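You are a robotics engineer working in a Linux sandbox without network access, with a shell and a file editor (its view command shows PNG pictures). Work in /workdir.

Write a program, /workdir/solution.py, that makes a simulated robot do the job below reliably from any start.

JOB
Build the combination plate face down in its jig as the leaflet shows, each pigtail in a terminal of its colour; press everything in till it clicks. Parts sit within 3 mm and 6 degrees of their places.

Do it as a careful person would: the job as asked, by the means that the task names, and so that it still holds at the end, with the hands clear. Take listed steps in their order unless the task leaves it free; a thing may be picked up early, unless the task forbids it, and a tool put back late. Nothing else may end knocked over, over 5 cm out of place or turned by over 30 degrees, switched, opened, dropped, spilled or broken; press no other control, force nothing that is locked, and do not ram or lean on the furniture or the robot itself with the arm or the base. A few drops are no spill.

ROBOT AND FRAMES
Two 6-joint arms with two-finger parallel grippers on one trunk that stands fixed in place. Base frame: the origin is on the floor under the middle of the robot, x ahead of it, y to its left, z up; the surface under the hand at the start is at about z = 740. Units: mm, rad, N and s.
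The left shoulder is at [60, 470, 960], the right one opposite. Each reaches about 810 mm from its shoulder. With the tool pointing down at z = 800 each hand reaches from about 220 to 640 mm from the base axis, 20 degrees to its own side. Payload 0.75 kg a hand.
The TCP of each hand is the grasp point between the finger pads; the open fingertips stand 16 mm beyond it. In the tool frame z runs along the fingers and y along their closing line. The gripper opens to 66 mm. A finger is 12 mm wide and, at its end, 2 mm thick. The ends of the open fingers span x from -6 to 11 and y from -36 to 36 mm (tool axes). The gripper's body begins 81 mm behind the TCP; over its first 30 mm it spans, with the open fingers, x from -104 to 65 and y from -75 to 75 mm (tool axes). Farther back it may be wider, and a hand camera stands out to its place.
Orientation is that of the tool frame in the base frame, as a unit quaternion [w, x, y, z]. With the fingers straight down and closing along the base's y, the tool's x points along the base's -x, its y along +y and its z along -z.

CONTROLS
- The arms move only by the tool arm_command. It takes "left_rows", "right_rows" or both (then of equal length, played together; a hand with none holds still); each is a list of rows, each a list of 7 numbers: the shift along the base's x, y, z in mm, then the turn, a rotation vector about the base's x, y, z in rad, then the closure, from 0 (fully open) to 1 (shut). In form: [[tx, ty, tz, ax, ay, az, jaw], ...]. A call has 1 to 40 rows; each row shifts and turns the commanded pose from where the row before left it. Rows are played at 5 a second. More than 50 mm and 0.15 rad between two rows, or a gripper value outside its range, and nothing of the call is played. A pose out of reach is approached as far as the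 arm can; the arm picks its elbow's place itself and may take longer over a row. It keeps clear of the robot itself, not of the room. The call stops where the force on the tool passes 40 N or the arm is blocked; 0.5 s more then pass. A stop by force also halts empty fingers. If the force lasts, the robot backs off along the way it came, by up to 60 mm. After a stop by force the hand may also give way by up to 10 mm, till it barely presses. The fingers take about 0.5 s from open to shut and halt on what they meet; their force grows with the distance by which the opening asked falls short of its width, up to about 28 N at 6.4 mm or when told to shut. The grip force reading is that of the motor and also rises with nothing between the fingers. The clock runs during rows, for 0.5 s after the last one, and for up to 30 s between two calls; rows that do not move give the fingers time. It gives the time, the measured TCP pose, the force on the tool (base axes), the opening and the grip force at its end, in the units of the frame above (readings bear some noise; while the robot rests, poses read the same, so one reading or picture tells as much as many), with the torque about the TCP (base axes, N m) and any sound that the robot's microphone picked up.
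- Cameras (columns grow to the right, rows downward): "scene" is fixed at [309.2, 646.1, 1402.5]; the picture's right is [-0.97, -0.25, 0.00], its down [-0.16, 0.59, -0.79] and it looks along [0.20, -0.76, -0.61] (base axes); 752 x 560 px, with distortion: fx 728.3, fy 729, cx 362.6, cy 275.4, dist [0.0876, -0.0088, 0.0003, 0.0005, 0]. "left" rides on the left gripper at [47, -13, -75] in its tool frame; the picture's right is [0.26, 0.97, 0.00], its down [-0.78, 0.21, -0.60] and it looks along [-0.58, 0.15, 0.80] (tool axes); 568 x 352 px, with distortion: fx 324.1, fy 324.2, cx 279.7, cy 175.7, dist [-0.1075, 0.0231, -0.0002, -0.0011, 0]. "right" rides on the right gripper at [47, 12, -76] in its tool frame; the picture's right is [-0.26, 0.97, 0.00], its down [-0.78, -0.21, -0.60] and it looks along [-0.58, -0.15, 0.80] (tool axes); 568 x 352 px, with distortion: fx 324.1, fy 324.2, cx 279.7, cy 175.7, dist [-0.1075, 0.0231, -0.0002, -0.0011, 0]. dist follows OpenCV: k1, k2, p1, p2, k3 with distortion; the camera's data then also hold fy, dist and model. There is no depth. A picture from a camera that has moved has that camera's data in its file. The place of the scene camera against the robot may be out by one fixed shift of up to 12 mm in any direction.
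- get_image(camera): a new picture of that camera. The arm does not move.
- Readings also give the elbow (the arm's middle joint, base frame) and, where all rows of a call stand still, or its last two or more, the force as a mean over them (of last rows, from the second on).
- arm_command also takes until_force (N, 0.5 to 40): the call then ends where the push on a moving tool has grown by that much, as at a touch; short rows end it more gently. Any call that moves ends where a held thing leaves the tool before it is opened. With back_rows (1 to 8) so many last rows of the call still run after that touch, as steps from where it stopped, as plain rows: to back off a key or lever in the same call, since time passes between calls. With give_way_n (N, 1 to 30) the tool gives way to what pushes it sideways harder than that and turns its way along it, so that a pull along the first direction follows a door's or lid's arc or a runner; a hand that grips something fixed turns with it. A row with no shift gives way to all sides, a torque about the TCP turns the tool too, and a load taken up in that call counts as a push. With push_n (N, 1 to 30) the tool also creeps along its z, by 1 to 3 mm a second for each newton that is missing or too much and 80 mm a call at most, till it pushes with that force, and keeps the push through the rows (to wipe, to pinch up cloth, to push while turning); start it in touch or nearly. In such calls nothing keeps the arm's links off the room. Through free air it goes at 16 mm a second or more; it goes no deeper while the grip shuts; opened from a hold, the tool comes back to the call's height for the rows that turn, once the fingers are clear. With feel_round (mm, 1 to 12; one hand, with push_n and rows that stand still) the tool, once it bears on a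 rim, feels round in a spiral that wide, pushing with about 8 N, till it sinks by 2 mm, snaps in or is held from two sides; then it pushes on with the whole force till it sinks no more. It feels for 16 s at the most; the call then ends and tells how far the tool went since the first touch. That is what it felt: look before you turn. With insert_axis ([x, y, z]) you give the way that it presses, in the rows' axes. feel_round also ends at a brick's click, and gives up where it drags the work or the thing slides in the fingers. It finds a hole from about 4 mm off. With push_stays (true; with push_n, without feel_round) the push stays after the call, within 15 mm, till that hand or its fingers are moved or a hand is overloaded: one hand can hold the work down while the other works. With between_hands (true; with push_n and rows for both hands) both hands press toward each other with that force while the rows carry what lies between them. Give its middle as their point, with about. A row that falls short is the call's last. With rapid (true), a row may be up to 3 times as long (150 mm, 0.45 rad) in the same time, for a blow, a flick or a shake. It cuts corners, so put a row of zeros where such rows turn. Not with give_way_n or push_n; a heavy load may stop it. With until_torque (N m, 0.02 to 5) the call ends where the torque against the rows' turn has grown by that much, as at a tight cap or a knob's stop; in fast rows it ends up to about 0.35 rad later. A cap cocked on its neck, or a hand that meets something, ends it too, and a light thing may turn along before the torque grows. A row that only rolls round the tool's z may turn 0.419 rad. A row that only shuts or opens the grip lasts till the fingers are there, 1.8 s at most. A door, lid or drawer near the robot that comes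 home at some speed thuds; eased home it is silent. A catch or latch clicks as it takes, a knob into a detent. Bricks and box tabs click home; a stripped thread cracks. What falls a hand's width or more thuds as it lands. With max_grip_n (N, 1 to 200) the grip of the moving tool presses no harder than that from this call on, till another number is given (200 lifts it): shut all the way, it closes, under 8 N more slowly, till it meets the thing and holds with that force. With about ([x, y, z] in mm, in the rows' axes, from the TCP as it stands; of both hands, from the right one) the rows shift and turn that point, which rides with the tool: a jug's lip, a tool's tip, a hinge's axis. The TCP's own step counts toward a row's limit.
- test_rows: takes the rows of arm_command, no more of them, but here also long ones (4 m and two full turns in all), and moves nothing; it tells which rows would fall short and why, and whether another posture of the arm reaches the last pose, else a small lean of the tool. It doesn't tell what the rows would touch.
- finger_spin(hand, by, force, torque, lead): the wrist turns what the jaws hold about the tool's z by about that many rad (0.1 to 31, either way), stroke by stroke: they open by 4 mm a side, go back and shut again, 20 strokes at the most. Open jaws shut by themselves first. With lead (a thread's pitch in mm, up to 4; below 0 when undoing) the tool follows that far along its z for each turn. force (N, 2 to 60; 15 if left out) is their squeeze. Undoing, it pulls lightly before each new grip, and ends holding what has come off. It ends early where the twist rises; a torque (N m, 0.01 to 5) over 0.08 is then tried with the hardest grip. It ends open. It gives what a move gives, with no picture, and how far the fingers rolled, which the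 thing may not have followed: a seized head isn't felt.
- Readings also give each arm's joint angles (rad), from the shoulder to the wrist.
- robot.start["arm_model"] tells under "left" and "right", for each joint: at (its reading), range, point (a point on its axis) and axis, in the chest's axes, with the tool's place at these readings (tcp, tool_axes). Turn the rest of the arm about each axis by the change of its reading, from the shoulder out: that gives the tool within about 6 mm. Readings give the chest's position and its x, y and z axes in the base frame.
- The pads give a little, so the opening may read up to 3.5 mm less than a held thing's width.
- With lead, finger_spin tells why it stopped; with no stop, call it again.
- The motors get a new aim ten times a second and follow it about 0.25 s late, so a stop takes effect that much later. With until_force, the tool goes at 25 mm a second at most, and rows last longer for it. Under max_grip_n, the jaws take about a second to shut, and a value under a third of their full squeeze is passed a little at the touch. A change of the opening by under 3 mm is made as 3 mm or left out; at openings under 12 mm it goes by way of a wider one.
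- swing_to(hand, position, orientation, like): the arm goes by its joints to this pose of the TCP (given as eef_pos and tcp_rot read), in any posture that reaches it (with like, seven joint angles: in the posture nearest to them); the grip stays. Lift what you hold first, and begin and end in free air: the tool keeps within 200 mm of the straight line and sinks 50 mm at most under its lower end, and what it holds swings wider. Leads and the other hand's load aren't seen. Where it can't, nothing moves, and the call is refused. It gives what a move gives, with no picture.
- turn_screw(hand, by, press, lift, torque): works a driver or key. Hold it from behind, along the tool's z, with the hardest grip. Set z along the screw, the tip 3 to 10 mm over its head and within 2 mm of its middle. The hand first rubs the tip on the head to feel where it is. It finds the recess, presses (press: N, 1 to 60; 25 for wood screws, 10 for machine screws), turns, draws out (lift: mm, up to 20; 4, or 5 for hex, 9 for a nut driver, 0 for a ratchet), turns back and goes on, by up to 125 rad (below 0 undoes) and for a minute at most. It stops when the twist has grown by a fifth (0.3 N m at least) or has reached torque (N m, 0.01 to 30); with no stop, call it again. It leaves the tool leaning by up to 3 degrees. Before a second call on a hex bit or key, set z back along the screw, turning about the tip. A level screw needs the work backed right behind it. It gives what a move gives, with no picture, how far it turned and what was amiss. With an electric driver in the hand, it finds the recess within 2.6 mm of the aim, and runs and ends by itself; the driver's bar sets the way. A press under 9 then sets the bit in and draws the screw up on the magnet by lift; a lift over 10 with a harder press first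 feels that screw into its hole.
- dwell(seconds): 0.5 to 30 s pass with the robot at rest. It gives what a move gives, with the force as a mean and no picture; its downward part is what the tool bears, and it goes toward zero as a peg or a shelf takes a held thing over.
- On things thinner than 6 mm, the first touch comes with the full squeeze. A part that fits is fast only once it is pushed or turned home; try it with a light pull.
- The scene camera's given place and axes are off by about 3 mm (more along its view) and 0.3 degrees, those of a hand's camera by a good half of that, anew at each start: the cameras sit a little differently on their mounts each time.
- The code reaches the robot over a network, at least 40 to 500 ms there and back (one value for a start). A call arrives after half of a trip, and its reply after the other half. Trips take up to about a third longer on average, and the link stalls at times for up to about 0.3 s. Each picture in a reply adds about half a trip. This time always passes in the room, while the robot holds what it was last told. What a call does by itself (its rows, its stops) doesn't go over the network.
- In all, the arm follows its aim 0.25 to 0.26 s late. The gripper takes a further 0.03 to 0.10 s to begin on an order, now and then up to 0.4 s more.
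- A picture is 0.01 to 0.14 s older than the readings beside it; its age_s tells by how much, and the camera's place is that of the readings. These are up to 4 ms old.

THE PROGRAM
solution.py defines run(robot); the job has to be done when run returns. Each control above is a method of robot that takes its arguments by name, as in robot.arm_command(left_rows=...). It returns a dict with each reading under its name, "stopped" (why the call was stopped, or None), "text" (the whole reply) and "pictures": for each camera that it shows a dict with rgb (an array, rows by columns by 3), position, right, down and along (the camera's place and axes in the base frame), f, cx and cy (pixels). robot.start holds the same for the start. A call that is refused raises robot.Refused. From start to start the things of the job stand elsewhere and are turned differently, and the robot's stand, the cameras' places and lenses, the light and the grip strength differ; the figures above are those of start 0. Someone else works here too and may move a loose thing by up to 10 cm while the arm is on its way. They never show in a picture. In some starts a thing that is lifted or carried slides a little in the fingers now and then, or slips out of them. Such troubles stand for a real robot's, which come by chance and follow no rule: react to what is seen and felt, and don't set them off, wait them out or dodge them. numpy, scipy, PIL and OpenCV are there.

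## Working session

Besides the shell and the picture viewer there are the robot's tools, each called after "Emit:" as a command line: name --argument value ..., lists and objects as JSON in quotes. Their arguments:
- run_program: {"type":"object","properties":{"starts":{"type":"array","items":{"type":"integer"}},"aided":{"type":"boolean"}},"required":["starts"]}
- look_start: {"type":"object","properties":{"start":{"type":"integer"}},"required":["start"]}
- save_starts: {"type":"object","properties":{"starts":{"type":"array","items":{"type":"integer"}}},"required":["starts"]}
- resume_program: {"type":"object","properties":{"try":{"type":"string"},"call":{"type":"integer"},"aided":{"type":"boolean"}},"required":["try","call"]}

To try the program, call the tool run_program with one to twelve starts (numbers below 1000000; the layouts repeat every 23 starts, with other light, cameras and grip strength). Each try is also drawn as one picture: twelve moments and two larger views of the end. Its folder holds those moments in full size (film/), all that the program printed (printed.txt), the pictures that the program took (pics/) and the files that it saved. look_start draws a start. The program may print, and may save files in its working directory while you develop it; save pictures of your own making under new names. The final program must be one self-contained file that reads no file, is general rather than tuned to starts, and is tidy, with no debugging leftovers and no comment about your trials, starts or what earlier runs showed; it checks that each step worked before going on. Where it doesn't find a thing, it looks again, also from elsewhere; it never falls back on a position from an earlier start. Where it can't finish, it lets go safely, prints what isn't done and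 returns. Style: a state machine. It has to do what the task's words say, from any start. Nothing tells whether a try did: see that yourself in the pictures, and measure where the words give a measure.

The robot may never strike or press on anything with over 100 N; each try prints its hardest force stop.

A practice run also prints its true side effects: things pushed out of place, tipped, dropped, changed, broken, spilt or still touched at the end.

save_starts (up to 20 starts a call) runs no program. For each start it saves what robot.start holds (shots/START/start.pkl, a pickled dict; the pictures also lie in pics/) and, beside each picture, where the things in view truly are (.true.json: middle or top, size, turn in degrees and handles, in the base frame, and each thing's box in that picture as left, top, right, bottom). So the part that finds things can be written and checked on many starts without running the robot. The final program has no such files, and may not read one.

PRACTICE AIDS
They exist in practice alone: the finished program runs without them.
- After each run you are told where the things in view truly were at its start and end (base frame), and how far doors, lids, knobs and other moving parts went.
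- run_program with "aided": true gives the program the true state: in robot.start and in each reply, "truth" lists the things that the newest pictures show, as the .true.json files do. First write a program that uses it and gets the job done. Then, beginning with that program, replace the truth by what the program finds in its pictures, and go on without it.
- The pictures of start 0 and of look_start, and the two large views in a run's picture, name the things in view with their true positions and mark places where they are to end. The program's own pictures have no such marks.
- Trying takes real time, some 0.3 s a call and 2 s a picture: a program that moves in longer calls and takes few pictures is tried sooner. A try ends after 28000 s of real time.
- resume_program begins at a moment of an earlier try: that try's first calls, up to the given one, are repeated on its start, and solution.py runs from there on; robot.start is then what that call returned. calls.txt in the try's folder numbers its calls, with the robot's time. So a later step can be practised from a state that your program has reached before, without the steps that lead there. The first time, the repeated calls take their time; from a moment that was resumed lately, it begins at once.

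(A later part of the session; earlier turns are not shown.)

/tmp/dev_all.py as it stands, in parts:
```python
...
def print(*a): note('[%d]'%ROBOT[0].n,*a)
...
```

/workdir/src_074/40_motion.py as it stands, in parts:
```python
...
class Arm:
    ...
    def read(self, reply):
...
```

Emit:
run_program --starts '[142,143,144,145,146,147,148,149,150,151]'

```text
start 142: the program ran to its end; ended at 2437 s after 1270 calls; force stops 0; side effects: none; picture: runs/074_start142/film.png
truly, at the start (base frame, mm): white face plate middle [367.0, 120.0, 754.0], turned 127.0 degrees; black module frame middle [581.0, 182.0, 757.0], turned -143.0 degrees; white socket module middle [610.0, -67.0, 751.0], turned 129.0 degrees; cream switch module middle [273.0, -283.0, 751.0], turned -7.0 degrees; grey bell push module middle [371.0, -140.0, 751.0], turned 11.0 degrees; blue pigtail middle [548.0, -218.0, 788.0], turned -90.0 degrees; green pigtail middle [549.0, -250.0, 788.0], turned -90.0 degrees; red pigtail middle [511.0, -217.0, 788.0], turned -90.0 degrees; black pigtail middle [548.0, -282.0, 788.0], turned -90.0 degrees; brown pigtail middle [511.0, -249.0, 788.0], turned -90.0 degrees; yellow pigtail middle [547.0, -314.0, 788.0], turned -90.0 degrees; white pigtail middle [512.0, -282.0, 788.0], turned -90.0 degrees; third blue terminal lever middle [443.0, -414.0, 776.0], turned to 60.0 degrees (shut 0.0, open 60.0); third orange terminal lever middle [460.0, -406.0, 776.0], turned to 60.0 degrees (shut 0.0, open 60.0); second blue terminal lever middle [451.0, -432.0, 776.0], turned to 60.0 degrees (shut 0.0, open 60.0); second orange terminal lever middle [469.0, -424.0, 776.0], turned to 60.0 degrees (shut 0.0, open 60.0)
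truly, at the end (base frame, mm): white face plate middle [489.0, -81.0, 762.0], turned 90.0 degrees; black module frame middle [489.0, -81.0, 768.0], turned -90.0 degrees; white socket module middle [489.0, -57.0, 775.0], turned -90.0 degrees; cream switch module middle [489.0, -81.0, 775.0], turned -90.0 degrees; grey bell push module middle [489.0, -105.0, 775.0], turned -90.0 degrees; blue pigtail middle [502.0, -57.0, 819.0], turned -139.0 degrees; green pigtail middle [489.0, -57.0, 819.0], turned -70.0 degrees; red pigtail middle [476.0, -57.0, 819.0], turned -131.0 degrees; black pigtail middle [499.0, -81.0, 819.0], turned 134.0 degrees; brown pigtail middle [479.0, -81.0, 819.0], turned -136.0 degrees; yellow pigtail middle [499.0, -105.0, 819.0], turned -177.0 degrees; white pigtail middle [479.0, -105.0, 819.0], turned -95.0 degrees; third blue terminal lever middle [443.0, -414.0, 776.0], turned to 60.0 degrees (shut 0.0, open 60.0); second blue terminal lever middle [451.0, -432.0, 776.0], turned to 60.0 degrees (shut 0.0, open 60.0); first blue terminal lever middle [460.0, -450.0, 776.0], turned to 60.0 degrees (shut 0.0, open 60.0); third orange terminal lever middle [460.0, -406.0, 776.0], turned to 60.0 degrees (shut 0.0, open 60.0)
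truly, parts that move: third blue terminal lever turns from 0 (shut) to 60 (open) degrees: 60 at the start, 60 to 60 on the way, 60 at the end; third orange terminal lever turns from 0 (shut) to 60 (open) degrees: 60 at the start, 60 to 60 on the way, 60 at the end; second blue terminal lever turns from 0 (shut) to 60 (open) degrees: 60 at the start, 60 to 60 on the way, 60 at the end; second orange terminal lever turns from 0 (shut) to 60 (open) degrees: 60 at the start, 60 to 60 on the way, 60 at the end; first blue terminal lever turns from 0 (shut) to 60 (open) degrees: 60 at the start, 60 to 60 on the way, 60 at the end; first orange terminal lever turns from 0 (shut) to 60 (open) degrees: 60 at the start, 60 to 60 on the way, 60 at the end
Step: look round
Step: lay plate
Trouble: the plate does not lie flat in the jig
Step: lay plate
Step: lay frame
Step: try frame
Trouble: the module slipped out of the fingers
Step: try frame
Step: turn frame
Step: lay frame
Step: try frame
Step: click frame
Step: fit module
Step: fit module
Step: fit module
Step: fit module
Step: read pigtails
Step: fit pigtail
Step: fit pigtail
Step: fit pigtail
Step: fit pigtail
Step: fit pigtail
Step: fit pigtail
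Step: fit pigtail
Step: fit pigtail
Step: check
The plate is built.

start 143: the program ran to its end; ended at 2034 s after 1165 calls; force stops 0; side effects: none; picture: runs/074_start143/film.png
truly, at the start (base frame, mm): white face plate middle [342.0, 27.0, 744.0], turned 35.0 degrees; black module frame middle [589.0, 249.0, 755.0], turned -94.0 degrees; white socket module middle [649.0, -211.0, 751.0], turned -51.0 degrees; cream switch module middle [382.0, -145.0, 751.0], turned -99.0 degrees; grey bell push module middle [650.0, -64.0, 751.0], turned -47.0 degrees; blue pigtail middle [598.0, -168.0, 788.0], turned -90.0 degrees; green pigtail middle [599.0, -200.0, 788.0], turned -90.0 degrees; red pigtail middle [561.0, -167.0, 788.0], turned -90.0 degrees; black pigtail middle [598.0, -232.0, 788.0], turned -90.0 degrees; brown pigtail middle [561.0, -199.0, 788.0], turned -90.0 degrees; yellow pigtail middle [597.0, -264.0, 788.0], turned -90.0 degrees; white pigtail middle [562.0, -232.0, 788.0], turned -90.0 degrees; third blue terminal lever middle [493.0, -364.0, 776.0], turned to 60.0 degrees (shut 0.0, open 60.0); second blue terminal lever middle [501.0, -382.0, 776.0], turned to 60.0 degrees (shut 0.0, open 60.0); third orange terminal lever middle [510.0, -356.0, 776.0], turned to 60.0 degrees (shut 0.0, open 60.0); second orange terminal lever middle [519.0, -374.0, 776.0], turned to 60.0 degrees (shut 0.0, open 60.0)
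truly, at the end (base frame, mm): white face plate middle [541.0, -29.0, 762.0], turned 90.0 degrees; black module frame middle [541.0, -29.0, 768.0], turned -90.0 degrees; white socket module middle [541.0, -5.0, 775.0], turned -90.0 degrees; cream switch module middle [541.0, -29.0, 775.0], turned -90.0 degrees; grey bell push module middle [541.0, -53.0, 775.0], turned -90.0 degrees; blue pigtail middle [554.0, -5.0, 819.0], turned -37.0 degrees; green pigtail middle [541.0, -5.0, 819.0], turned -73.0 degrees; red pigtail middle [528.0, -5.0, 819.0], turned -31.0 degrees; black pigtail middle [551.0, -29.0, 819.0], turned -45.0 degrees; brown pigtail middle [531.0, -29.0, 819.0], turned -131.0 degrees; yellow pigtail middle [551.0, -53.0, 819.0], turned -130.0 degrees; white pigtail middle [531.0, -53.0, 819.0], turned -40.0 degrees; third blue terminal lever middle [493.0, -364.0, 776.0], turned to 60.0 degrees (shut 0.0, open 60.0); second blue terminal lever middle [501.0, -382.0, 776.0], turned to 60.0 degrees (shut 0.0, open 60.0); first blue terminal lever middle [510.0, -400.0, 776.0], turned to 60.0 degrees (shut 0.0, open 60.0); third orange terminal lever middle [510.0, -356.0, 776.0], turned to 60.0 degrees (shut 0.0, open 60.0)
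truly, parts that move: third blue terminal lever turns from 0 (shut) to 60 (open) degrees: 60 at the start, 60 to 60 on the way, 60 at the end; second blue terminal lever turns from 0 (shut) to 60 (open) degrees: 60 at the start, 60 to 60 on the way, 60 at the end; third orange terminal lever turns from 0 (shut) to 60 (open) degrees: 60 at the start, 60 to 60 on the way, 60 at the end; second orange terminal lever turns from 0 (shut) to 60 (open) degrees: 60 at the start, 60 to 60 on the way, 60 at the end; first blue terminal lever turns from 0 (shut) to 60 (open) degrees: 60 at the start, 60 to 60 on the way, 60 at the end; first orange terminal lever turns from 0 (shut) to 60 (open) degrees: 60 at the start, 60 to 60 on the way, 60 at the end
Step: look round
Step: lay plate
Step: lay frame
Step: try frame
Step: click frame
Step: fit module
Step: fit module
Step: fit module
Step: fit module
Step: read pigtails
Step: fit pigtail
Step: fit pigtail
Step: fit pigtail
Step: fit pigtail
Step: fit pigtail
Step: fit pigtail
Step: fit pigtail
Step: fit pigtail
Step: check
The plate is built.

start 144: the program ran to its end; ended at 2341 s after 1362 calls; force stops 0; side effects: none; picture: runs/074_start144/film.png
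truly, at the start (base frame, mm): white face plate middle [467.0, 239.0, 753.0], turned 119.0 degrees; black module frame middle [653.0, 190.0, 759.0], turned 147.0 degrees; white socket module middle [359.0, -16.0, 751.0], turned -35.0 degrees; cream switch module middle [514.0, -189.0, 751.0], turned -166.0 degrees; grey bell push module middle [309.0, 81.0, 751.0], turned 137.0 degrees; blue pigtail middle [598.0, -168.0, 788.0], turned -90.0 degrees; green pigtail middle [599.0, -200.0, 788.0], turned -90.0 degrees; red pigtail middle [561.0, -167.0, 788.0], turned -90.0 degrees; black pigtail middle [598.0, -232.0, 788.0], turned -90.0 degrees; brown pigtail middle [561.0, -199.0, 788.0], turned -90.0 degrees; yellow pigtail middle [597.0, -264.0, 788.0], turned -90.0 degrees; white pigtail middle [562.0, -232.0, 788.0], turned -90.0 degrees; third blue terminal lever middle [493.0, -364.0, 776.0], turned to 60.0 degrees (shut 0.0, open 60.0); third orange terminal lever middle [510.0, -356.0, 776.0], turned to 60.0 degrees (shut 0.0, open 60.0); second blue terminal lever middle [501.0, -382.0, 776.0], turned to 60.0 degrees (shut 0.0, open 60.0); second orange terminal lever middle [519.0, -374.0, 776.0], turned to 60.0 degrees (shut 0.0, open 60.0)
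truly, at the end (base frame, mm): white face plate middle [541.0, -29.0, 762.0], turned -90.0 degrees; black module frame middle [541.0, -29.0, 768.0], turned -90.0 degrees; white socket module middle [541.0, -5.0, 775.0], turned -90.0 degrees; cream switch module middle [541.0, -29.0, 775.0], turned -91.0 degrees; grey bell push module middle [541.0, -53.0, 775.0], turned -90.0 degrees; blue pigtail middle [554.0, -5.0, 819.0], turned -49.0 degrees; green pigtail middle [541.0, -5.0, 819.0], turned -69.0 degrees; red pigtail middle [528.0, -5.0, 819.0], turned -57.0 degrees; black pigtail middle [551.0, -30.0, 819.0], turned -39.0 degrees; brown pigtail middle [531.0, -29.0, 819.0], turned -132.0 degrees; yellow pigtail middle [551.0, -53.0, 819.0], turned -17.0 degrees; white pigtail middle [531.0, -53.0, 819.0], turned -38.0 degrees; third blue terminal lever middle [493.0, -364.0, 776.0], turned to 60.0 degrees (shut 0.0, open 60.0); second blue terminal lever middle [501.0, -382.0, 776.0], turned to 60.0 degrees (shut 0.0, open 60.0); first blue terminal lever middle [510.0, -400.0, 776.0], turned to 60.0 degrees (shut 0.0, open 60.0); third orange terminal lever middle [510.0, -356.0, 776.0], turned to 60.0 degrees (shut 0.0, open 60.0)
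truly, parts that move: third blue terminal lever turns from 0 (shut) to 60 (open) degrees: 60 at the start, 60 to 60 on the way, 60 at the end; third orange terminal lever turns from 0 (shut) to 60 (open) degrees: 60 at the start, 60 to 60 on the way, 60 at the end; second blue terminal lever turns from 0 (shut) to 60 (open) degrees: 60 at the start, 60 to 60 on the way, 60 at the end; second orange terminal lever turns from 0 (shut) to 60 (open) degrees: 60 at the start, 60 to 60 on the way, 60 at the end; first blue terminal lever turns from 0 (shut) to 60 (open) degrees: 60 at the start, 60 to 60 on the way, 60 at the end; first orange terminal lever turns from 0 (shut) to 60 (open) degrees: 60 at the start, 60 to 60 on the way, 60 at the end
Step: look round
Step: lay plate
Trouble: the plate slipped out of the fingers
Step: lay plate
Step: lay frame
Step: try frame
Step: turn frame
Step: lay frame
Step: try frame
Step: click frame
Step: fit module
Step: fit module
Step: fit module
Trouble: the bell push slipped out of the fingers
Step: fit module
Step: fit module
Step: read pigtails
Step: fit pigtail
Step: fit pigtail
Step: fit pigtail
Step: fit pigtail
Step: fit pigtail
Step: fit pigtail
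Trouble: the yellow pigtail slipped out of the fingers
Step: fit pigtail
Step: fit pigtail
Step: fit pigtail
Step: check
The plate is built.

start 145: the program ran to its end; ended at 2212 s after 1402 calls; force stops 0; side effects: none; picture: runs/074_start145/film.png
truly, at the start (base frame, mm): white face plate middle [465.0, 159.0, 753.0], turned 35.0 degrees; black module frame middle [658.0, 129.0, 756.0], turned 108.0 degrees; white socket module middle [412.0, -183.0, 751.0], turned -142.0 degrees; cream switch module middle [515.0, -206.0, 757.0], turned 97.0 degrees; grey bell push module middle [389.0, 2.0, 751.0], turned -21.0 degrees; blue pigtail middle [598.0, -218.0, 788.0], turned -90.0 degrees; green pigtail middle [599.0, -250.0, 788.0], turned -90.0 degrees; red pigtail middle [561.0, -217.0, 788.0], turned -90.0 degrees; black pigtail middle [598.0, -282.0, 788.0], turned -90.0 degrees; brown pigtail middle [561.0, -249.0, 788.0], turned -90.0 degrees; yellow pigtail middle [597.0, -314.0, 788.0], turned -90.0 degrees; white pigtail middle [562.0, -282.0, 788.0], turned -90.0 degrees; third blue terminal lever middle [493.0, -414.0, 776.0], turned to 60.0 degrees (shut 0.0, open 60.0); third orange terminal lever middle [510.0, -406.0, 776.0], turned to 60.0 degrees (shut 0.0, open 60.0); second blue terminal lever middle [501.0, -432.0, 776.0], turned to 60.0 degrees (shut 0.0, open 60.0); second orange terminal lever middle [519.0, -424.0, 776.0], turned to 60.0 degrees (shut 0.0, open 60.0)
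truly, at the end (base frame, mm): white face plate middle [541.0, -79.0, 762.0], turned 90.0 degrees; black module frame middle [541.0, -79.0, 768.0], turned -90.0 degrees; white socket module middle [541.0, -55.0, 775.0], turned -90.0 degrees; cream switch module middle [541.0, -79.0, 775.0], turned -90.0 degrees; grey bell push module middle [541.0, -103.0, 775.0], turned -90.0 degrees; blue pigtail middle [554.0, -55.0, 819.0], turned -50.0 degrees; green pigtail middle [541.0, -55.0, 819.0], turned -61.0 degrees; red pigtail middle [528.0, -55.0, 819.0], turned -89.0 degrees; black pigtail middle [551.0, -79.0, 819.0], turned -27.0 degrees; brown pigtail middle [531.0, -79.0, 819.0], turned -111.0 degrees; yellow pigtail middle [551.0, -104.0, 819.0], turned 16.0 degrees; white pigtail middle [531.0, -104.0, 819.0], turned -27.0 degrees; third blue terminal lever middle [493.0, -414.0, 776.0], turned to 60.0 degrees (shut 0.0, open 60.0); second blue terminal lever middle [501.0, -432.0, 776.0], turned to 60.0 degrees (shut 0.0, open 60.0); first blue terminal lever middle [510.0, -450.0, 776.0], turned to 60.0 degrees (shut 0.0, open 60.0); third orange terminal lever middle [510.0, -406.0, 776.0], turned to 60.0 degrees (shut 0.0, open 60.0)
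truly, parts that move: third blue terminal lever turns from 0 (shut) to 60 (open) degrees: 60 at the start, 60 to 60 on the way, 60 at the end; third orange terminal lever turns from 0 (shut) to 60 (open) degrees: 60 at the start, 60 to 60 on the way, 60 at the end; second blue terminal lever turns from 0 (shut) to 60 (open) degrees: 60 at the start, 60 to 60 on the way, 60 at the end; second orange terminal lever turns from 0 (shut) to 60 (open) degrees: 60 at the start, 60 to 60 on the way, 60 at the end; first blue terminal lever turns from 0 (shut) to 60 (open) degrees: 60 at the start, 60 to 60 on the way, 60 at the end; first orange terminal lever turns from 0 (shut) to 60 (open) degrees: 60 at the start, 60 to 60 on the way, 60 at the end
Step: look round
Step: lay plate
Trouble: the plate slipped out of the fingers
Step: lay plate
Step: lay frame
Step: try frame
Step: turn frame
Step: lay frame
Step: try frame
Step: click frame
Step: fit module
Step: fit module
Step: fit module
Step: fit module
Step: read pigtails
Step: fit pigtail
Step: fit pigtail
Step: fit pigtail
Step: fit pigtail
Step: fit pigtail
Step: fit pigtail
Step: fit pigtail
Step: fit pigtail
Step: check
The plate is built.

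start 146: the program ran to its end; ended at 2253 s after 1419 calls; force stops 0; side effects: none; picture: runs/074_start146/film.png
truly, at the start (base frame, mm): white face plate middle [351.0, 40.0, 744.0], turned -30.0 degrees; black module frame middle [533.0, 134.0, 759.0], turned -165.0 degrees; white socket module middle [345.0, -256.0, 751.0], turned 131.0 degrees; cream switch module middle [408.0, -112.0, 751.0], turned -45.0 degrees; grey bell push module middle [459.0, -273.0, 751.0], turned -66.0 degrees; blue pigtail middle [598.0, -218.0, 788.0], turned -90.0 degrees; green pigtail middle [599.0, -250.0, 788.0], turned -90.0 degrees; red pigtail middle [561.0, -217.0, 788.0], turned -90.0 degrees; black pigtail middle [598.0, -282.0, 788.0], turned -90.0 degrees; brown pigtail middle [561.0, -249.0, 788.0], turned -90.0 degrees; yellow pigtail middle [597.0, -314.0, 788.0], turned -90.0 degrees; white pigtail middle [562.0, -282.0, 788.0], turned -90.0 degrees; blue bridge lead middle [458.0, -790.0, 765.0], turned -90.0 degrees; white bridge lead middle [502.0, -790.0, 765.0], turned -90.0 degrees
truly, at the end (base frame, mm): white face plate middle [540.0, -80.0, 762.0], turned -90.0 degrees; black module frame middle [540.0, -80.0, 768.0], turned -90.0 degrees; white socket module middle [540.0, -56.0, 775.0], turned -90.0 degrees; cream switch module middle [540.0, -80.0, 775.0], turned -90.0 degrees; grey bell push module middle [540.0, -104.0, 775.0], turned -90.0 degrees; blue pigtail middle [553.0, -56.0, 819.0], turned -34.0 degrees; green pigtail middle [540.0, -56.0, 819.0], turned -48.0 degrees; red pigtail middle [527.0, -56.0, 819.0], turned -87.0 degrees; black pigtail middle [550.0, -80.0, 819.0], turned -29.0 degrees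; brown pigtail middle [530.0, -80.0, 819.0], turned -112.0 degrees; yellow pigtail middle [550.0, -104.0, 819.0], turned -19.0 degrees; white pigtail middle [530.0, -104.0, 819.0], turned -30.0 degrees; third blue terminal lever middle [493.0, -414.0, 776.0], turned to 60.0 degrees (shut 0.0, open 60.0); second blue terminal lever middle [501.0, -432.0, 776.0], turned to 60.0 degrees (shut 0.0, open 60.0); first blue terminal lever middle [510.0, -450.0, 776.0], turned to 60.0 degrees (shut 0.0, open 60.0); third orange terminal lever middle [510.0, -406.0, 776.0], turned to 60.0 degrees (shut 0.0, open 60.0)
truly, parts that move: third orange terminal lever turns from 0 (shut) to 60 (open) degrees: 60 at the start, 60 to 60 on the way, 60 at the end; third blue terminal lever turns from 0 (shut) to 60 (open) degrees: 60 at the start, 60 to 60 on the way, 60 at the end; second blue terminal lever turns from 0 (shut) to 60 (open) degrees: 60 at the start, 60 to 60 on the way, 60 at the end; first orange terminal lever turns from 0 (shut) to 60 (open) degrees: 60 at the start, 60 to 60 on the way, 60 at the end; first blue terminal lever turns from 0 (shut) to 60 (open) degrees: 60 at the start, 60 to 60 on the way, 60 at the end; second orange terminal lever turns from 0 (shut) to 60 (open) degrees: 60 at the start, 60 to 60 on the way, 60 at the end
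Step: look round
Step: lay plate
Step: lay frame
Step: try frame
Trouble: the module is no longer there
Step: try frame
Step: turn frame
Step: lay frame
Step: try frame
Step: click frame
Step: fit module
Step: fit module
Step: fit module
Step: fit module
Step: read pigtails
Step: fit pigtail
Step: fit pigtail
Step: fit pigtail
Step: fit pigtail
Step: fit pigtail
Step: fit pigtail
Step: fit pigtail
Step: fit pigtail
Step: check
The plate is built.

start 147: the program ran to its end; ended at 2060 s after 1293 calls; force stops 1, the hardest at 40 N; side effects: none; picture: runs/074_start147/film.png
truly, at the start (base frame, mm): white face plate middle [378.0, 196.0, 753.0], turned 158.0 degrees; black module frame middle [597.0, 317.0, 759.0], turned -46.0 degrees; white socket module middle [348.0, -57.0, 751.0], turned -10.0 degrees; cream switch module middle [324.0, 72.0, 751.0], turned -81.0 degrees; grey bell push module middle [397.0, 95.0, 751.0], turned -48.0 degrees; blue pigtail middle [548.0, -68.0, 788.0], turned -90.0 degrees; green pigtail middle [549.0, -100.0, 788.0], turned -90.0 degrees; red pigtail middle [511.0, -67.0, 788.0], turned -90.0 degrees; black pigtail middle [548.0, -132.0, 788.0], turned -90.0 degrees; brown pigtail middle [511.0, -99.0, 788.0], turned -90.0 degrees; yellow pigtail middle [547.0, -164.0, 788.0], turned -90.0 degrees; white pigtail middle [512.0, -132.0, 788.0], turned -90.0 degrees; blue bridge lead middle [408.0, -640.0, 765.0], turned -90.0 degrees; white bridge lead middle [452.0, -640.0, 765.0], turned -90.0 degrees
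truly, at the end (base frame, mm): white face plate middle [490.0, 70.0, 762.0], turned 90.0 degrees; black module frame middle [490.0, 70.0, 768.0], turned -90.0 degrees; white socket module middle [490.0, 94.0, 775.0], turned -90.0 degrees; cream switch module middle [490.0, 70.0, 775.0], turned -90.0 degrees; grey bell push module middle [490.0, 46.0, 775.0], turned -90.0 degrees; blue pigtail middle [503.0, 94.0, 819.0], turned -1.0 degrees; green pigtail middle [490.0, 94.0, 819.0], turned -5.0 degrees; red pigtail middle [477.0, 94.0, 819.0], turned -50.0 degrees; black pigtail middle [500.0, 70.0, 819.0], turned -41.0 degrees; brown pigtail middle [480.0, 70.0, 819.0], turned -50.0 degrees; yellow pigtail middle [500.0, 46.0, 819.0], turned -93.0 degrees; white pigtail middle [480.0, 45.0, 819.0], turned -46.0 degrees; lever-terminal switch middle [460.0, -278.0, 754.0], turned -65.0 degrees; blue bridge lead middle [408.0, -640.0, 765.0], turned -90.0 degrees; white bridge lead middle [452.0, -640.0, 765.0], turned -90.0 degrees; triple switch leaflet middle [749.0, -470.0, 873.0], turned -90.0 degrees
truly, parts that move: third orange terminal lever turns from 0 (shut) to 60 (open) degrees: 60 at the start, 60 to 60 on the way, 60 at the end; second orange terminal lever turns from 0 (shut) to 60 (open) degrees: 60 at the start, 60 to 60 on the way, 60 at the end; second blue terminal lever turns from 0 (shut) to 60 (open) degrees: 60 at the start, 60 to 60 on the way, 60 at the end; first orange terminal lever turns from 0 (shut) to 60 (open) degrees: 60 at the start, 60 to 60 on the way, 60 at the end; first blue terminal lever turns from 0 (shut) to 60 (open) degrees: 60 at the start, 60 to 60 on the way, 60 at the end; third blue terminal lever turns from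 0 (shut) to 60 (open) degrees: 60 at the start, 60 to 60 on the way, 60 at the end
Step: look round
Step: lay plate
Step: lay frame
Step: try frame
Step: click frame
Step: fit module
Step: fit module
Trouble: the fingers missed the switch
Step: fit module
Step: fit module
Step: fit module
Step: read pigtails
Step: fit pigtail
Step: fit pigtail
Trouble: the green pigtail lies so in the hand that it cannot be placed
Step: fit pigtail
Step: fit pigtail
Step: fit pigtail
Step: fit pigtail
Step: fit pigtail
Step: fit pigtail
Step: fit pigtail
Step: check
The plate is built.

start 148: the program ran to its end; ended at 2207 s after 1058 calls; force stops 0; side effects: none; picture: runs/074_start148/film.png
truly, at the start (base frame, mm): white face plate middle [406.0, 103.0, 753.0], turned -18.0 degrees; black module frame middle [582.0, 25.0, 760.0], turned -54.0 degrees; white socket module middle [626.0, -256.0, 751.0], turned 131.0 degrees; cream switch module middle [343.0, -157.0, 751.0], turned -147.0 degrees; grey bell push module middle [343.0, -39.0, 751.0], turned 137.0 degrees; blue pigtail middle [548.0, -268.0, 788.0], turned -90.0 degrees; green pigtail middle [549.0, -300.0, 788.0], turned -90.0 degrees; red pigtail middle [511.0, -267.0, 788.0], turned -90.0 degrees; black pigtail middle [548.0, -332.0, 788.0], turned -90.0 degrees; brown pigtail middle [511.0, -299.0, 788.0], turned -90.0 degrees; yellow pigtail middle [547.0, -364.0, 788.0], turned -90.0 degrees; white pigtail middle [512.0, -332.0, 788.0], turned -90.0 degrees; third orange terminal lever middle [460.0, -456.0, 776.0], turned to 60.0 degrees (shut 0.0, open 60.0); third blue terminal lever middle [443.0, -464.0, 776.0], turned to 60.0 degrees (shut 0.0, open 60.0); second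 orange terminal lever middle [469.0, -474.0, 776.0], turned to 60.0 degrees (shut 0.0, open 60.0); second blue terminal lever middle [451.0, -482.0, 776.0], turned to 60.0 degrees (shut 0.0, open 60.0)
truly, at the end (base frame, mm): white face plate middle [490.0, -129.0, 762.0], turned 90.0 degrees; black module frame middle [490.0, -129.0, 768.0], turned -90.0 degrees; white socket module middle [490.0, -105.0, 775.0], turned -90.0 degrees; cream switch module middle [490.0, -129.0, 775.0], turned -90.0 degrees; grey bell push module middle [490.0, -153.0, 775.0], turned -90.0 degrees; blue pigtail middle [503.0, -106.0, 819.0], turned 170.0 degrees; green pigtail middle [490.0, -105.0, 819.0], turned -50.0 degrees; red pigtail middle [477.0, -105.0, 819.0], turned 53.0 degrees; black pigtail middle [500.0, -129.0, 819.0], turned 135.0 degrees; brown pigtail middle [480.0, -129.0, 819.0], turned -140.0 degrees; yellow pigtail middle [500.0, -153.0, 819.0], turned 176.0 degrees; white pigtail middle [480.0, -153.0, 819.0], turned -106.0 degrees; third blue terminal lever middle [443.0, -464.0, 776.0], turned to 60.0 degrees (shut 0.0, open 60.0); second blue terminal lever middle [451.0, -482.0, 776.0], turned to 60.0 degrees (shut 0.0, open 60.0); third orange terminal lever middle [460.0, -456.0, 776.0], turned to 60.0 degrees (shut 0.0, open 60.0); second orange terminal lever middle [469.0, -474.0, 776.0], turned to 60.0 degrees (shut 0.0, open 60.0)
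truly, parts that move: third orange terminal lever turns from 0 (shut) to 60 (open) degrees: 60 at the start, 60 to 60 on the way, 60 at the end; third blue terminal lever turns from 0 (shut) to 60 (open) degrees: 60 at the start, 60 to 60 on the way, 60 at the end; second orange terminal lever turns from 0 (shut) to 60 (open) degrees: 60 at the start, 60 to 60 on the way, 60 at the end; second blue terminal lever turns from 0 (shut) to 60 (open) degrees: 60 at the start, 60 to 60 on the way, 60 at the end; first orange terminal lever turns from 0 (shut) to 60 (open) degrees: 60 at the start, 60 to 60 on the way, 60 at the end
Step: look round
Step: lay plate
Step: lay frame
Step: try frame
Step: click frame
Step: fit module
Step: fit module
Step: fit module
Trouble: the bell push is no longer there
Step: fit module
Step: fit module
Step: read pigtails
Step: fit pigtail
Step: fit pigtail
Step: fit pigtail
Step: fit pigtail
Step: fit pigtail
Step: fit pigtail
Step: fit pigtail
Step: fit pigtail
Step: check
The plate is built.

start 149: the program ran to its end; ended at 2117 s after 1271 calls; force stops 0; side effects: none; picture: runs/074_start149/film.png
truly, at the start (base frame, mm): white face plate middle [501.0, 119.0, 755.0], turned 37.0 degrees; black module frame middle [665.0, -255.0, 748.0], turned 78.0 degrees; white socket module middle [422.0, -183.0, 751.0], turned -139.0 degrees; cream switch module middle [429.0, -55.0, 751.0], turned -7.0 degrees; grey bell push module middle [348.0, -13.0, 751.0], turned -178.0 degrees; blue pigtail middle [598.0, -268.0, 788.0], turned -90.0 degrees; green pigtail middle [599.0, -300.0, 788.0], turned -90.0 degrees; red pigtail middle [561.0, -267.0, 788.0], turned -90.0 degrees; black pigtail middle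 [598.0, -332.0, 788.0], turned -90.0 degrees; brown pigtail middle [561.0, -299.0, 788.0], turned -90.0 degrees; yellow pigtail middle [597.0, -364.0, 788.0], turned -90.0 degrees; white pigtail middle [562.0, -332.0, 788.0], turned -90.0 degrees; lever-terminal switch middle [510.0, -478.0, 754.0], turned -65.0 degrees
truly, at the end (base frame, mm): white face plate middle [541.0, -130.0, 762.0], turned 90.0 degrees; black module frame middle [541.0, -130.0, 768.0], turned -90.0 degrees; white socket module middle [541.0, -106.0, 775.0], turned -90.0 degrees; cream switch module middle [541.0, -130.0, 775.0], turned -90.0 degrees; grey bell push module middle [541.0, -154.0, 775.0], turned -90.0 degrees; blue pigtail middle [554.0, -106.0, 819.0], turned 0.0 degrees; green pigtail middle [541.0, -106.0, 819.0], turned -56.0 degrees; red pigtail middle [528.0, -106.0, 819.0], turned -117.0 degrees; black pigtail middle [551.0, -130.0, 819.0], turned 109.0 degrees; brown pigtail middle [531.0, -130.0, 819.0], turned -133.0 degrees; yellow pigtail middle [551.0, -154.0, 819.0], turned 152.0 degrees; white pigtail middle [531.0, -154.0, 819.0], turned -29.0 degrees; third blue terminal lever middle [493.0, -464.0, 776.0], turned to 60.0 degrees (shut 0.0, open 60.0); second blue terminal lever middle [501.0, -482.0, 776.0], turned to 60.0 degrees (shut 0.0, open 60.0); third orange terminal lever middle [510.0, -456.0, 776.0], turned to 60.0 degrees (shut 0.0, open 60.0); first blue terminal lever middle [510.0, -500.0, 776.0], turned to 60.0 degrees (shut 0.0, open 60.0)
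truly, parts that move: third blue terminal lever turns from 0 (shut) to 60 (open) degrees: 60 at the start, 60 to 60 on the way, 60 at the end; second blue terminal lever turns from 0 (shut) to 60 (open) degrees: 60 at the start, 60 to 60 on the way, 60 at the end; third orange terminal lever turns from 0 (shut) to 60 (open) degrees: 60 at the start, 60 to 60 on the way, 60 at the end; first blue terminal lever turns from 0 (shut) to 60 (open) degrees: 60 at the start, 60 to 60 on the way, 60 at the end; second orange terminal lever turns from 0 (shut) to 60 (open) degrees: 60 at the start, 60 to 60 on the way, 60 at the end; first orange terminal lever turns from 0 (shut) to 60 (open) degrees: 60 at the start, 60 to 60 on the way, 60 at the end
Step: look round
Step: lay plate
Step: lay frame
Step: try frame
Step: turn frame
Step: lay frame
Step: try frame
Step: click frame
Step: fit module
Step: fit module
Step: fit module
Step: fit module
Step: read pigtails
Step: fit pigtail
Step: fit pigtail
Step: fit pigtail
Step: fit pigtail
Step: fit pigtail
Step: fit pigtail
Step: fit pigtail
Step: fit pigtail
Step: check
The plate is built.

start 150: the program ran to its end; ended at 2267 s after 1351 calls; force stops 0; side effects: none; picture: runs/074_start150/film.png
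truly, at the start (base frame, mm): white face plate middle [440.0, 130.0, 753.0], turned 148.0 degrees; black module frame middle [588.0, 222.0, 758.0], turned 92.0 degrees; white socket module middle [621.0, -343.0, 751.0], turned -126.0 degrees; cream switch module middle [684.0, -186.0, 751.0], turned -76.0 degrees; grey bell push module middle [311.0, -253.0, 751.0], turned -59.0 degrees; blue pigtail middle [598.0, -168.0, 788.0], turned -90.0 degrees; green pigtail middle [599.0, -200.0, 788.0], turned -90.0 degrees; red pigtail middle [561.0, -167.0, 788.0], turned -90.0 degrees; black pigtail middle [598.0, -232.0, 788.0], turned -90.0 degrees; brown pigtail middle [561.0, -199.0, 788.0], turned -90.0 degrees; yellow pigtail middle [597.0, -264.0, 788.0], turned -90.0 degrees; white pigtail middle [562.0, -232.0, 788.0], turned -90.0 degrees; third blue terminal lever middle [493.0, -364.0, 776.0], turned to 60.0 degrees (shut 0.0, open 60.0); third orange terminal lever middle [510.0, -356.0, 776.0], turned to 60.0 degrees (shut 0.0, open 60.0); second blue terminal lever middle [501.0, -382.0, 776.0], turned to 60.0 degrees (shut 0.0, open 60.0); second orange terminal lever middle [519.0, -374.0, 776.0], turned to 60.0 degrees (shut 0.0, open 60.0)
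truly, at the end (base frame, mm): white face plate middle [539.0, -31.0, 762.0], turned -90.0 degrees; black module frame middle [539.0, -31.0, 768.0], turned -90.0 degrees; white socket module middle [540.0, -7.0, 775.0], turned -90.0 degrees; cream switch module middle [539.0, -31.0, 775.0], turned -90.0 degrees; grey bell push module middle [539.0, -55.0, 775.0], turned -90.0 degrees; blue pigtail middle [553.0, -6.0, 819.0], turned -45.0 degrees; green pigtail middle [540.0, -7.0, 819.0], turned -38.0 degrees; red pigtail middle [527.0, -7.0, 819.0], turned -78.0 degrees; black pigtail middle [549.0, -31.0, 819.0], turned -59.0 degrees; brown pigtail middle [529.0, -30.0, 819.0], turned -134.0 degrees; yellow pigtail middle [549.0, -55.0, 819.0], turned -70.0 degrees; white pigtail middle [529.0, -55.0, 819.0], turned -30.0 degrees; third blue terminal lever middle [493.0, -364.0, 776.0], turned to 60.0 degrees (shut 0.0, open 60.0); second blue terminal lever middle [501.0, -382.0, 776.0], turned to 60.0 degrees (shut 0.0, open 60.0); first blue terminal lever middle [510.0, -400.0, 776.0], turned to 60.0 degrees (shut 0.0, open 60.0); third orange terminal lever middle [510.0, -356.0, 776.0], turned to 60.0 degrees (shut 0.0, open 60.0)
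truly, parts that move: third blue terminal lever turns from 0 (shut) to 60 (open) degrees: 60 at the start, 60 to 60 on the way, 60 at the end; third orange terminal lever turns from 0 (shut) to 60 (open) degrees: 60 at the start, 60 to 60 on the way, 60 at the end; second blue terminal lever turns from 0 (shut) to 60 (open) degrees: 60 at the start, 60 to 60 on the way, 60 at the end; second orange terminal lever turns from 0 (shut) to 60 (open) degrees: 60 at the start, 60 to 60 on the way, 60 at the end; first blue terminal lever turns from 0 (shut) to 60 (open) degrees: 60 at the start, 60 to 60 on the way, 60 at the end; first orange terminal lever turns from 0 (shut) to 60 (open) degrees: 60 at the start, 60 to 60 on the way, 60 at the end
Step: look round
Step: lay plate
Step: lay frame
Trouble: the frame was not seen well in the hand
Step: lay frame
Step: try frame
Trouble: the socket slipped out of the fingers
Step: try frame
Step: click frame
Step: fit module
Step: fit module
Trouble: the fingers missed the switch
Step: fit module
Step: fit module
Step: fit module
Step: read pigtails
Step: fit pigtail
Step: fit pigtail
Step: fit pigtail
Step: fit pigtail
Step: fit pigtail
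Step: fit pigtail
Step: fit pigtail
Step: fit pigtail
Step: check
The plate is built.

start 151: the program ran to its end; ended at 2356 s after 1324 calls; force stops 0; side effects: none; picture: runs/074_start151/film.png
truly, at the start (base frame, mm): white face plate middle [429.0, 314.0, 756.0], turned 114.0 degrees; black module frame middle [589.0, 301.0, 761.0], turned -156.0 degrees; white socket module middle [415.0, -68.0, 751.0], turned 99.0 degrees; cream switch module middle [301.0, 59.0, 751.0], turned 72.0 degrees; grey bell push module middle [622.0, 13.0, 751.0], turned -126.0 degrees; blue pigtail middle [548.0, -68.0, 788.0], turned -90.0 degrees; green pigtail middle [549.0, -100.0, 788.0], turned -90.0 degrees; red pigtail middle [511.0, -67.0, 788.0], turned -90.0 degrees; black pigtail middle [548.0, -132.0, 788.0], turned -90.0 degrees; brown pigtail middle [511.0, -99.0, 788.0], turned -90.0 degrees; yellow pigtail middle [547.0, -164.0, 788.0], turned -90.0 degrees; white pigtail middle [512.0, -132.0, 788.0], turned -90.0 degrees; third blue terminal lever middle [443.0, -264.0, 776.0], turned to 60.0 degrees (shut 0.0, open 60.0); third orange terminal lever middle [460.0, -256.0, 776.0], turned to 60.0 degrees (shut 0.0, open 60.0); second blue terminal lever middle [451.0, -282.0, 776.0], turned to 60.0 degrees (shut 0.0, open 60.0); second orange terminal lever middle [469.0, -274.0, 776.0], turned to 60.0 degrees (shut 0.0, open 60.0)
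truly, at the end (base frame, mm): white face plate middle [490.0, 71.0, 762.0], turned 90.0 degrees; black module frame middle [490.0, 71.0, 768.0], turned -90.0 degrees; white socket module middle [490.0, 95.0, 775.0], turned -90.0 degrees; cream switch module middle [490.0, 71.0, 775.0], turned -90.0 degrees; grey bell push module middle [490.0, 47.0, 775.0], turned -89.0 degrees; blue pigtail middle [503.0, 95.0, 819.0], turned -138.0 degrees; green pigtail middle [490.0, 95.0, 819.0], turned -34.0 degrees; red pigtail middle [477.0, 94.0, 819.0], turned -50.0 degrees; black pigtail middle [500.0, 71.0, 819.0], turned -20.0 degrees; brown pigtail middle [480.0, 71.0, 819.0], turned -50.0 degrees; yellow pigtail middle [500.0, 47.0, 819.0], turned -91.0 degrees; white pigtail middle [480.0, 47.0, 819.0], turned -50.0 degrees; first blue terminal lever middle [460.0, -300.0, 776.0], turned to 60.0 degrees (shut 0.0, open 60.0); second blue terminal lever middle [451.0, -282.0, 776.0], turned to 60.0 degrees (shut 0.0, open 60.0); third blue terminal lever middle [443.0, -264.0, 776.0], turned to 60.0 degrees (shut 0.0, open 60.0); first orange terminal lever middle [477.0, -292.0, 776.0], turned to 60.0 degrees (shut 0.0, open 60.0)
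truly, parts that move: third blue terminal lever turns from 0 (shut) to 60 (open) degrees: 60 at the start, 60 to 60 on the way, 60 at the end; third orange terminal lever turns from 0 (shut) to 60 (open) degrees: 60 at the start, 60 to 60 on the way, 60 at the end; second blue terminal lever turns from 0 (shut) to 60 (open) degrees: 60 at the start, 60 to 60 on the way, 60 at the end; second orange terminal lever turns from 0 (shut) to 60 (open) degrees: 60 at the start, 60 to 60 on the way, 60 at the end; first blue terminal lever turns from 0 (shut) to 60 (open) degrees: 60 at the start, 60 to 60 on the way, 60 at the end; first orange terminal lever turns from 0 (shut) to 60 (open) degrees: 60 at the start, 60 to 60 on the way, 60 at the end
Step: look round
Step: lay plate
Trouble: the plate slipped out of the fingers
Step: lay plate
Step: lay frame
Step: try frame
Step: turn frame
Trouble: the fingers missed the socket
Step: turn frame
Step: lay frame
Step: try frame
Step: click frame
Step: fit module
Step: fit module
Step: fit module
Step: fit module
Step: read pigtails
Step: fit pigtail
Step: fit pigtail
Step: fit pigtail
Step: fit pigtail
Step: fit pigtail
Step: fit pigtail
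Step: fit pigtail
Step: fit pigtail
Step: check
The plate is built.
```

```bash
cd /workdir; cat endsheet.py | head -12; python3 endsheet.py 074; grep -v " s arm_command$\| s swing_to$\| s get_image$\| s dwell$" runs/074_start147/calls.txt | head -5; cat runs/074_start*/printed.txt | grep Trouble | sort | uniq -c; cmp solution.py runs/074_start142/solution.py && echo same
```

```text
import glob, json, os, re
import numpy as np, cv2
ends={110:(490,-130),111:(540,-80),112:(490,20),113:(489,-31),114:(490,20),115:(489,-30),116:(541,-29),117:(540,-80),118:(490,-81),119:(489,-81)}
tiles=[]
for s,(x,y) in ends.items():
    fs=sorted(glob.glob(f'runs/061_start{s}/pics/*.png'),key=lambda f:int(os.path.basename(f).split('_')[0]))
    f=fs[-1]
    im=cv2.imread(f); c=json.load(open(f[:-4]+'.json'))
    d=np.array([x,y,800.])-np.array(c['position'])
    fx=c.get('f',c.get('fx'))
    u=c['cx']+fx*d@np.array(c['right'])/(d@np.array(c['along'])); v=c['cy']+fx*d@np.array(c['down'])/(d@np.array(c['along']))
    t=cv2.getRectSubPix(im,(220,220),(float(u),float(v)))
      1 Trouble: the bell push is no longer there
      1 Trouble: the bell push slipped out of the fingers
      1 Trouble: the fingers missed the socket
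      2 Trouble: the fingers missed the switch
      1 Trouble: the frame was not seen well in the hand
      1 Trouble: the green pigtail lies so in the hand that it cannot be placed
      1 Trouble: the module is no longer there
      1 Trouble: the module slipped out of the fingers
      1 Trouble: the plate does not lie flat in the jig
      3 Trouble: the plate slipped out of the fingers
      1 Trouble: the socket slipped out of the fingers
      1 Trouble: the yellow pigtail slipped out of the fingers
same
```

```bash
cd /workdir && python3 - <<'E'
import re
s=open('endsheet.py').read()
s=re.sub(r'ends=\{.*\}','ends={142:(489,-81),143:(541,-29),144:(541,-29),145:(541,-79),146:(540,-80),147:(490,70),148:(490,-129),149:(541,-130),150:(539,-31),151:(490,71)}',s).replace('061_','074_')
open('endsheet.py','w').write(s);print(s.split('\n')[-3:])
E
python3 endsheet.py; ls -t v | head -2; grep -i "stop\|force" runs/074_start147/calls.txt | head -3
```

```text
['    tiles.append(t)', "cv2.imwrite('v/ends_061.png',np.vstack([np.hstack(tiles[:5]),np.hstack(tiles[5:])]))", '']
ends_061.png
crops.png
```

View /workdir/runs/074_start147/film.png

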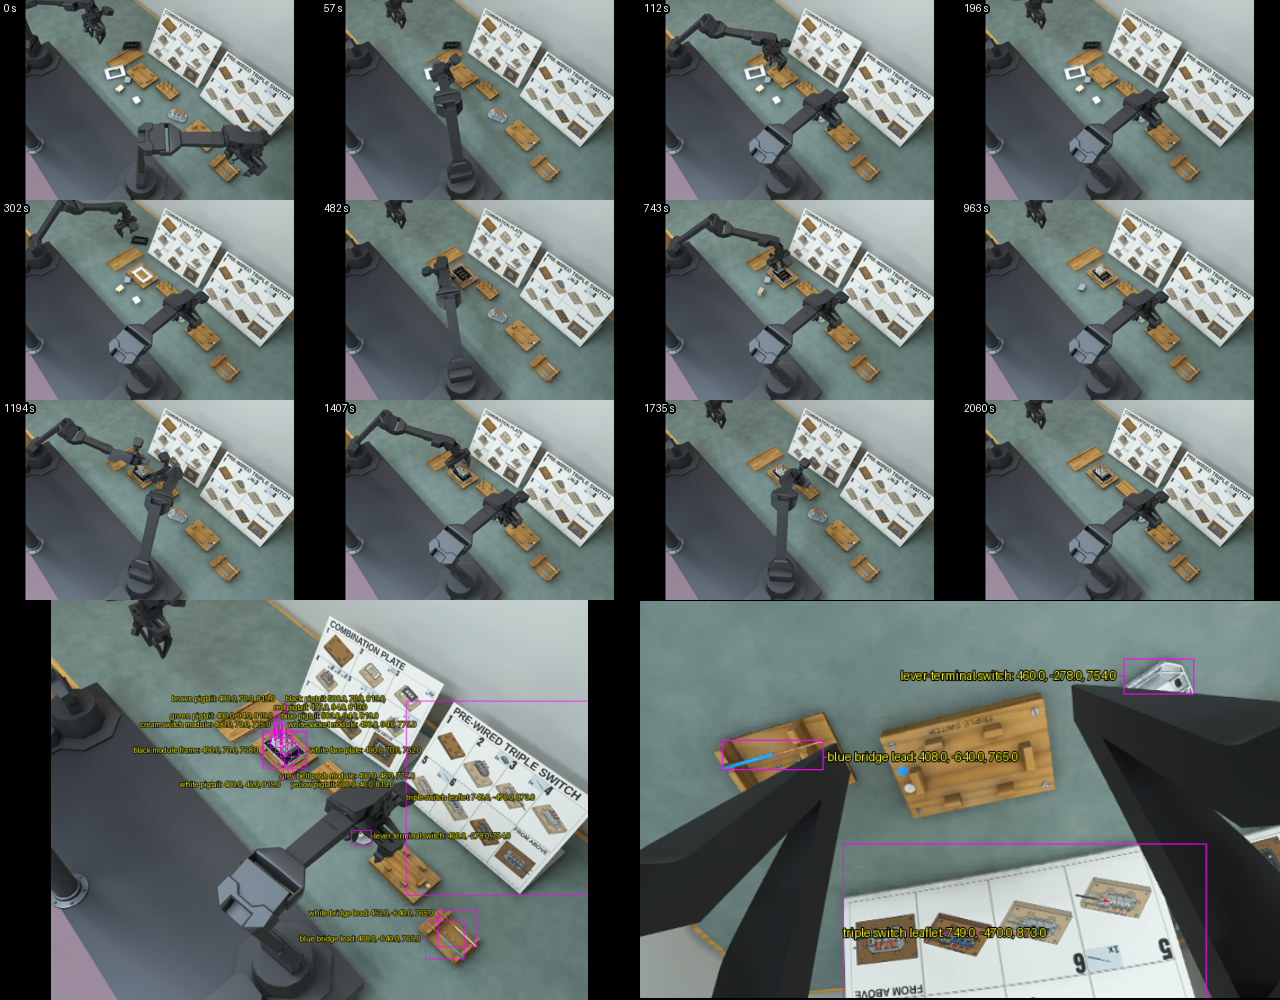

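View /workdir/v/ends_061.png

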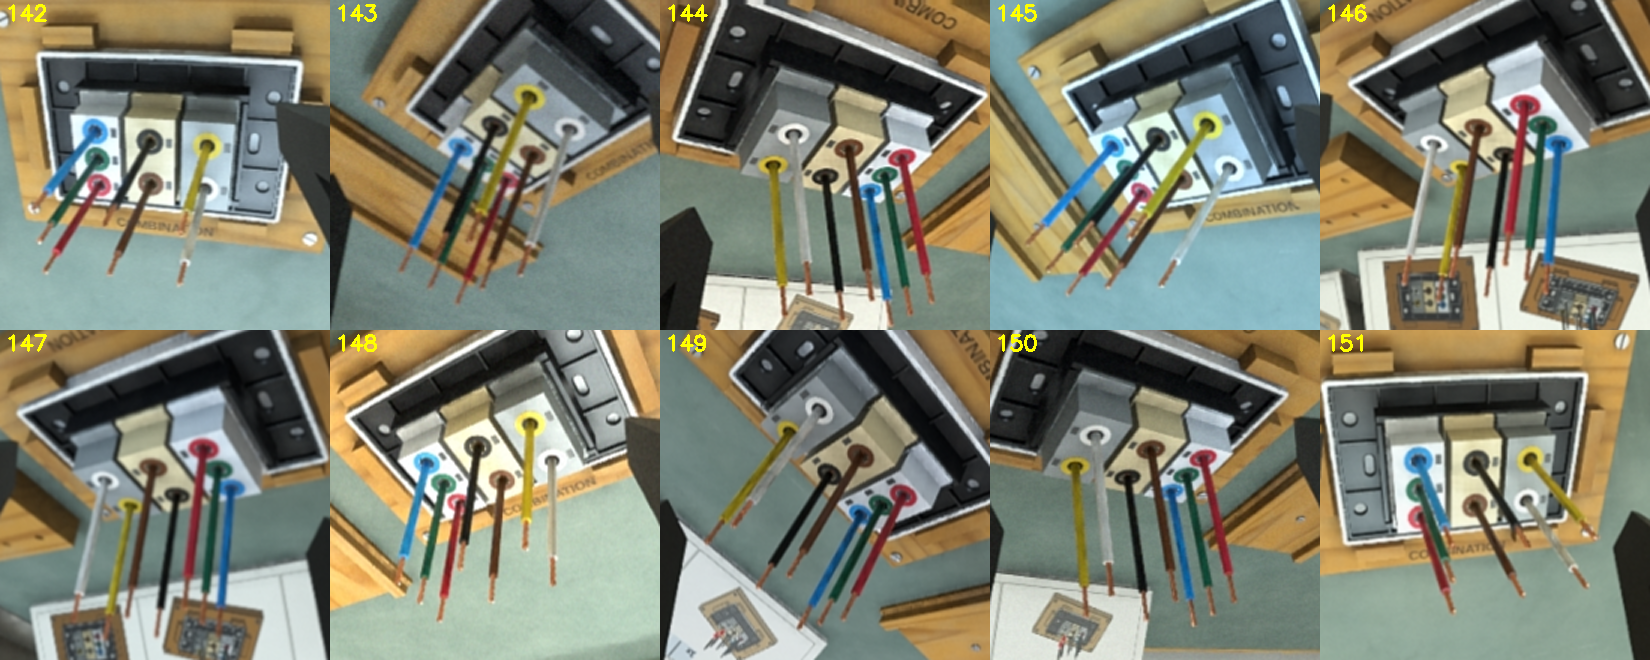

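```bash
cd /workdir && cmp solution.py final_074.py && echo "solution.py = final_074.py"; head -n 22 solution.py; grep -n "#" solution.py | grep -v "# ----" | cut -c1-150; grep -n -i "open(\|pickle\|truth\|\btrial\|start [0-9]" solution.py | head; tail -n 3 solution.py
```

```text
solution.py = final_074.py
"""Build the combination plate in its jig: plate, frame, three modules and seven pigtails.

The arms are first calibrated on the jig. Each part is then found in the hands' pictures by its edges, picked up
(with a new grip on the table where it lies the wrong way up), measured in the hand and pressed in till it clicks.
The state machine that orders and checks the steps is the class Job, at the end.
"""

import copy
import itertools
import math
import weakref
from collections import Counter

import cv2
import numpy as np
from scipy import ndimage
from scipy.optimize import linear_sum_assignment
from scipy.spatial import ConvexHull
from scipy.spatial.transform import Rotation

# ---------------------------------------------------------------------------
# Geometry. Poses are 4 x 4 matrices, lengths mm, angles rad.
22:# Geometry. Poses are 4 x 4 matrices, lengths mm, angles rad.
216:# The arms' kinematics and the hand's shape.
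338:# Pictures, and fitting a shape's edges to them.
547:# Colours, and maps of the table made from them.
614:# The things of the job, each in its own frame, and the ways to hold them.
627:# What the leaflet shows from above: the y of each module's slot in the frame, and the x of each of its terminals.
786:# Moving one arm.
789:# A joint rests this far (rad) from its command: it sags under weight and trails by its friction.
1058:# What stands on the table, and ways round it.
1222:# Finding things in pictures.
1228:# How parts show from above: a surface, its height, nested rectangles, and how many matches are worth a fit.
1229:# A module has one pattern as it lies and one as it stands, when its shaded sides may look like the table.
1235:# The tone of each terminal's ring against its module, and of each pigtail against the table.
1459:# Finding a pigtail by its colours: it is too thin to be found by its edges alone.
1579:# What is known of the table, and looking at it.
1582:# Ways to look over the whole table: the places to look at, and from how far.
1586:# The share of a part's edges that must show: at a first look, and at a place that a search has led to.
1935:# Handling the parts.
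1938:# How far above its seat each kind of part first meets the seat's rim.
1945:# Heights of a module above its seat: where it has entered its slot, and where it no longer comes out freely.
2243:# The job, as a state machine. Each state does one step, checks it and names the next state.
2443:            # The click was the frame's, and the socket may still stand on the rim.

def run(robot):
    Job(robot).run()
```

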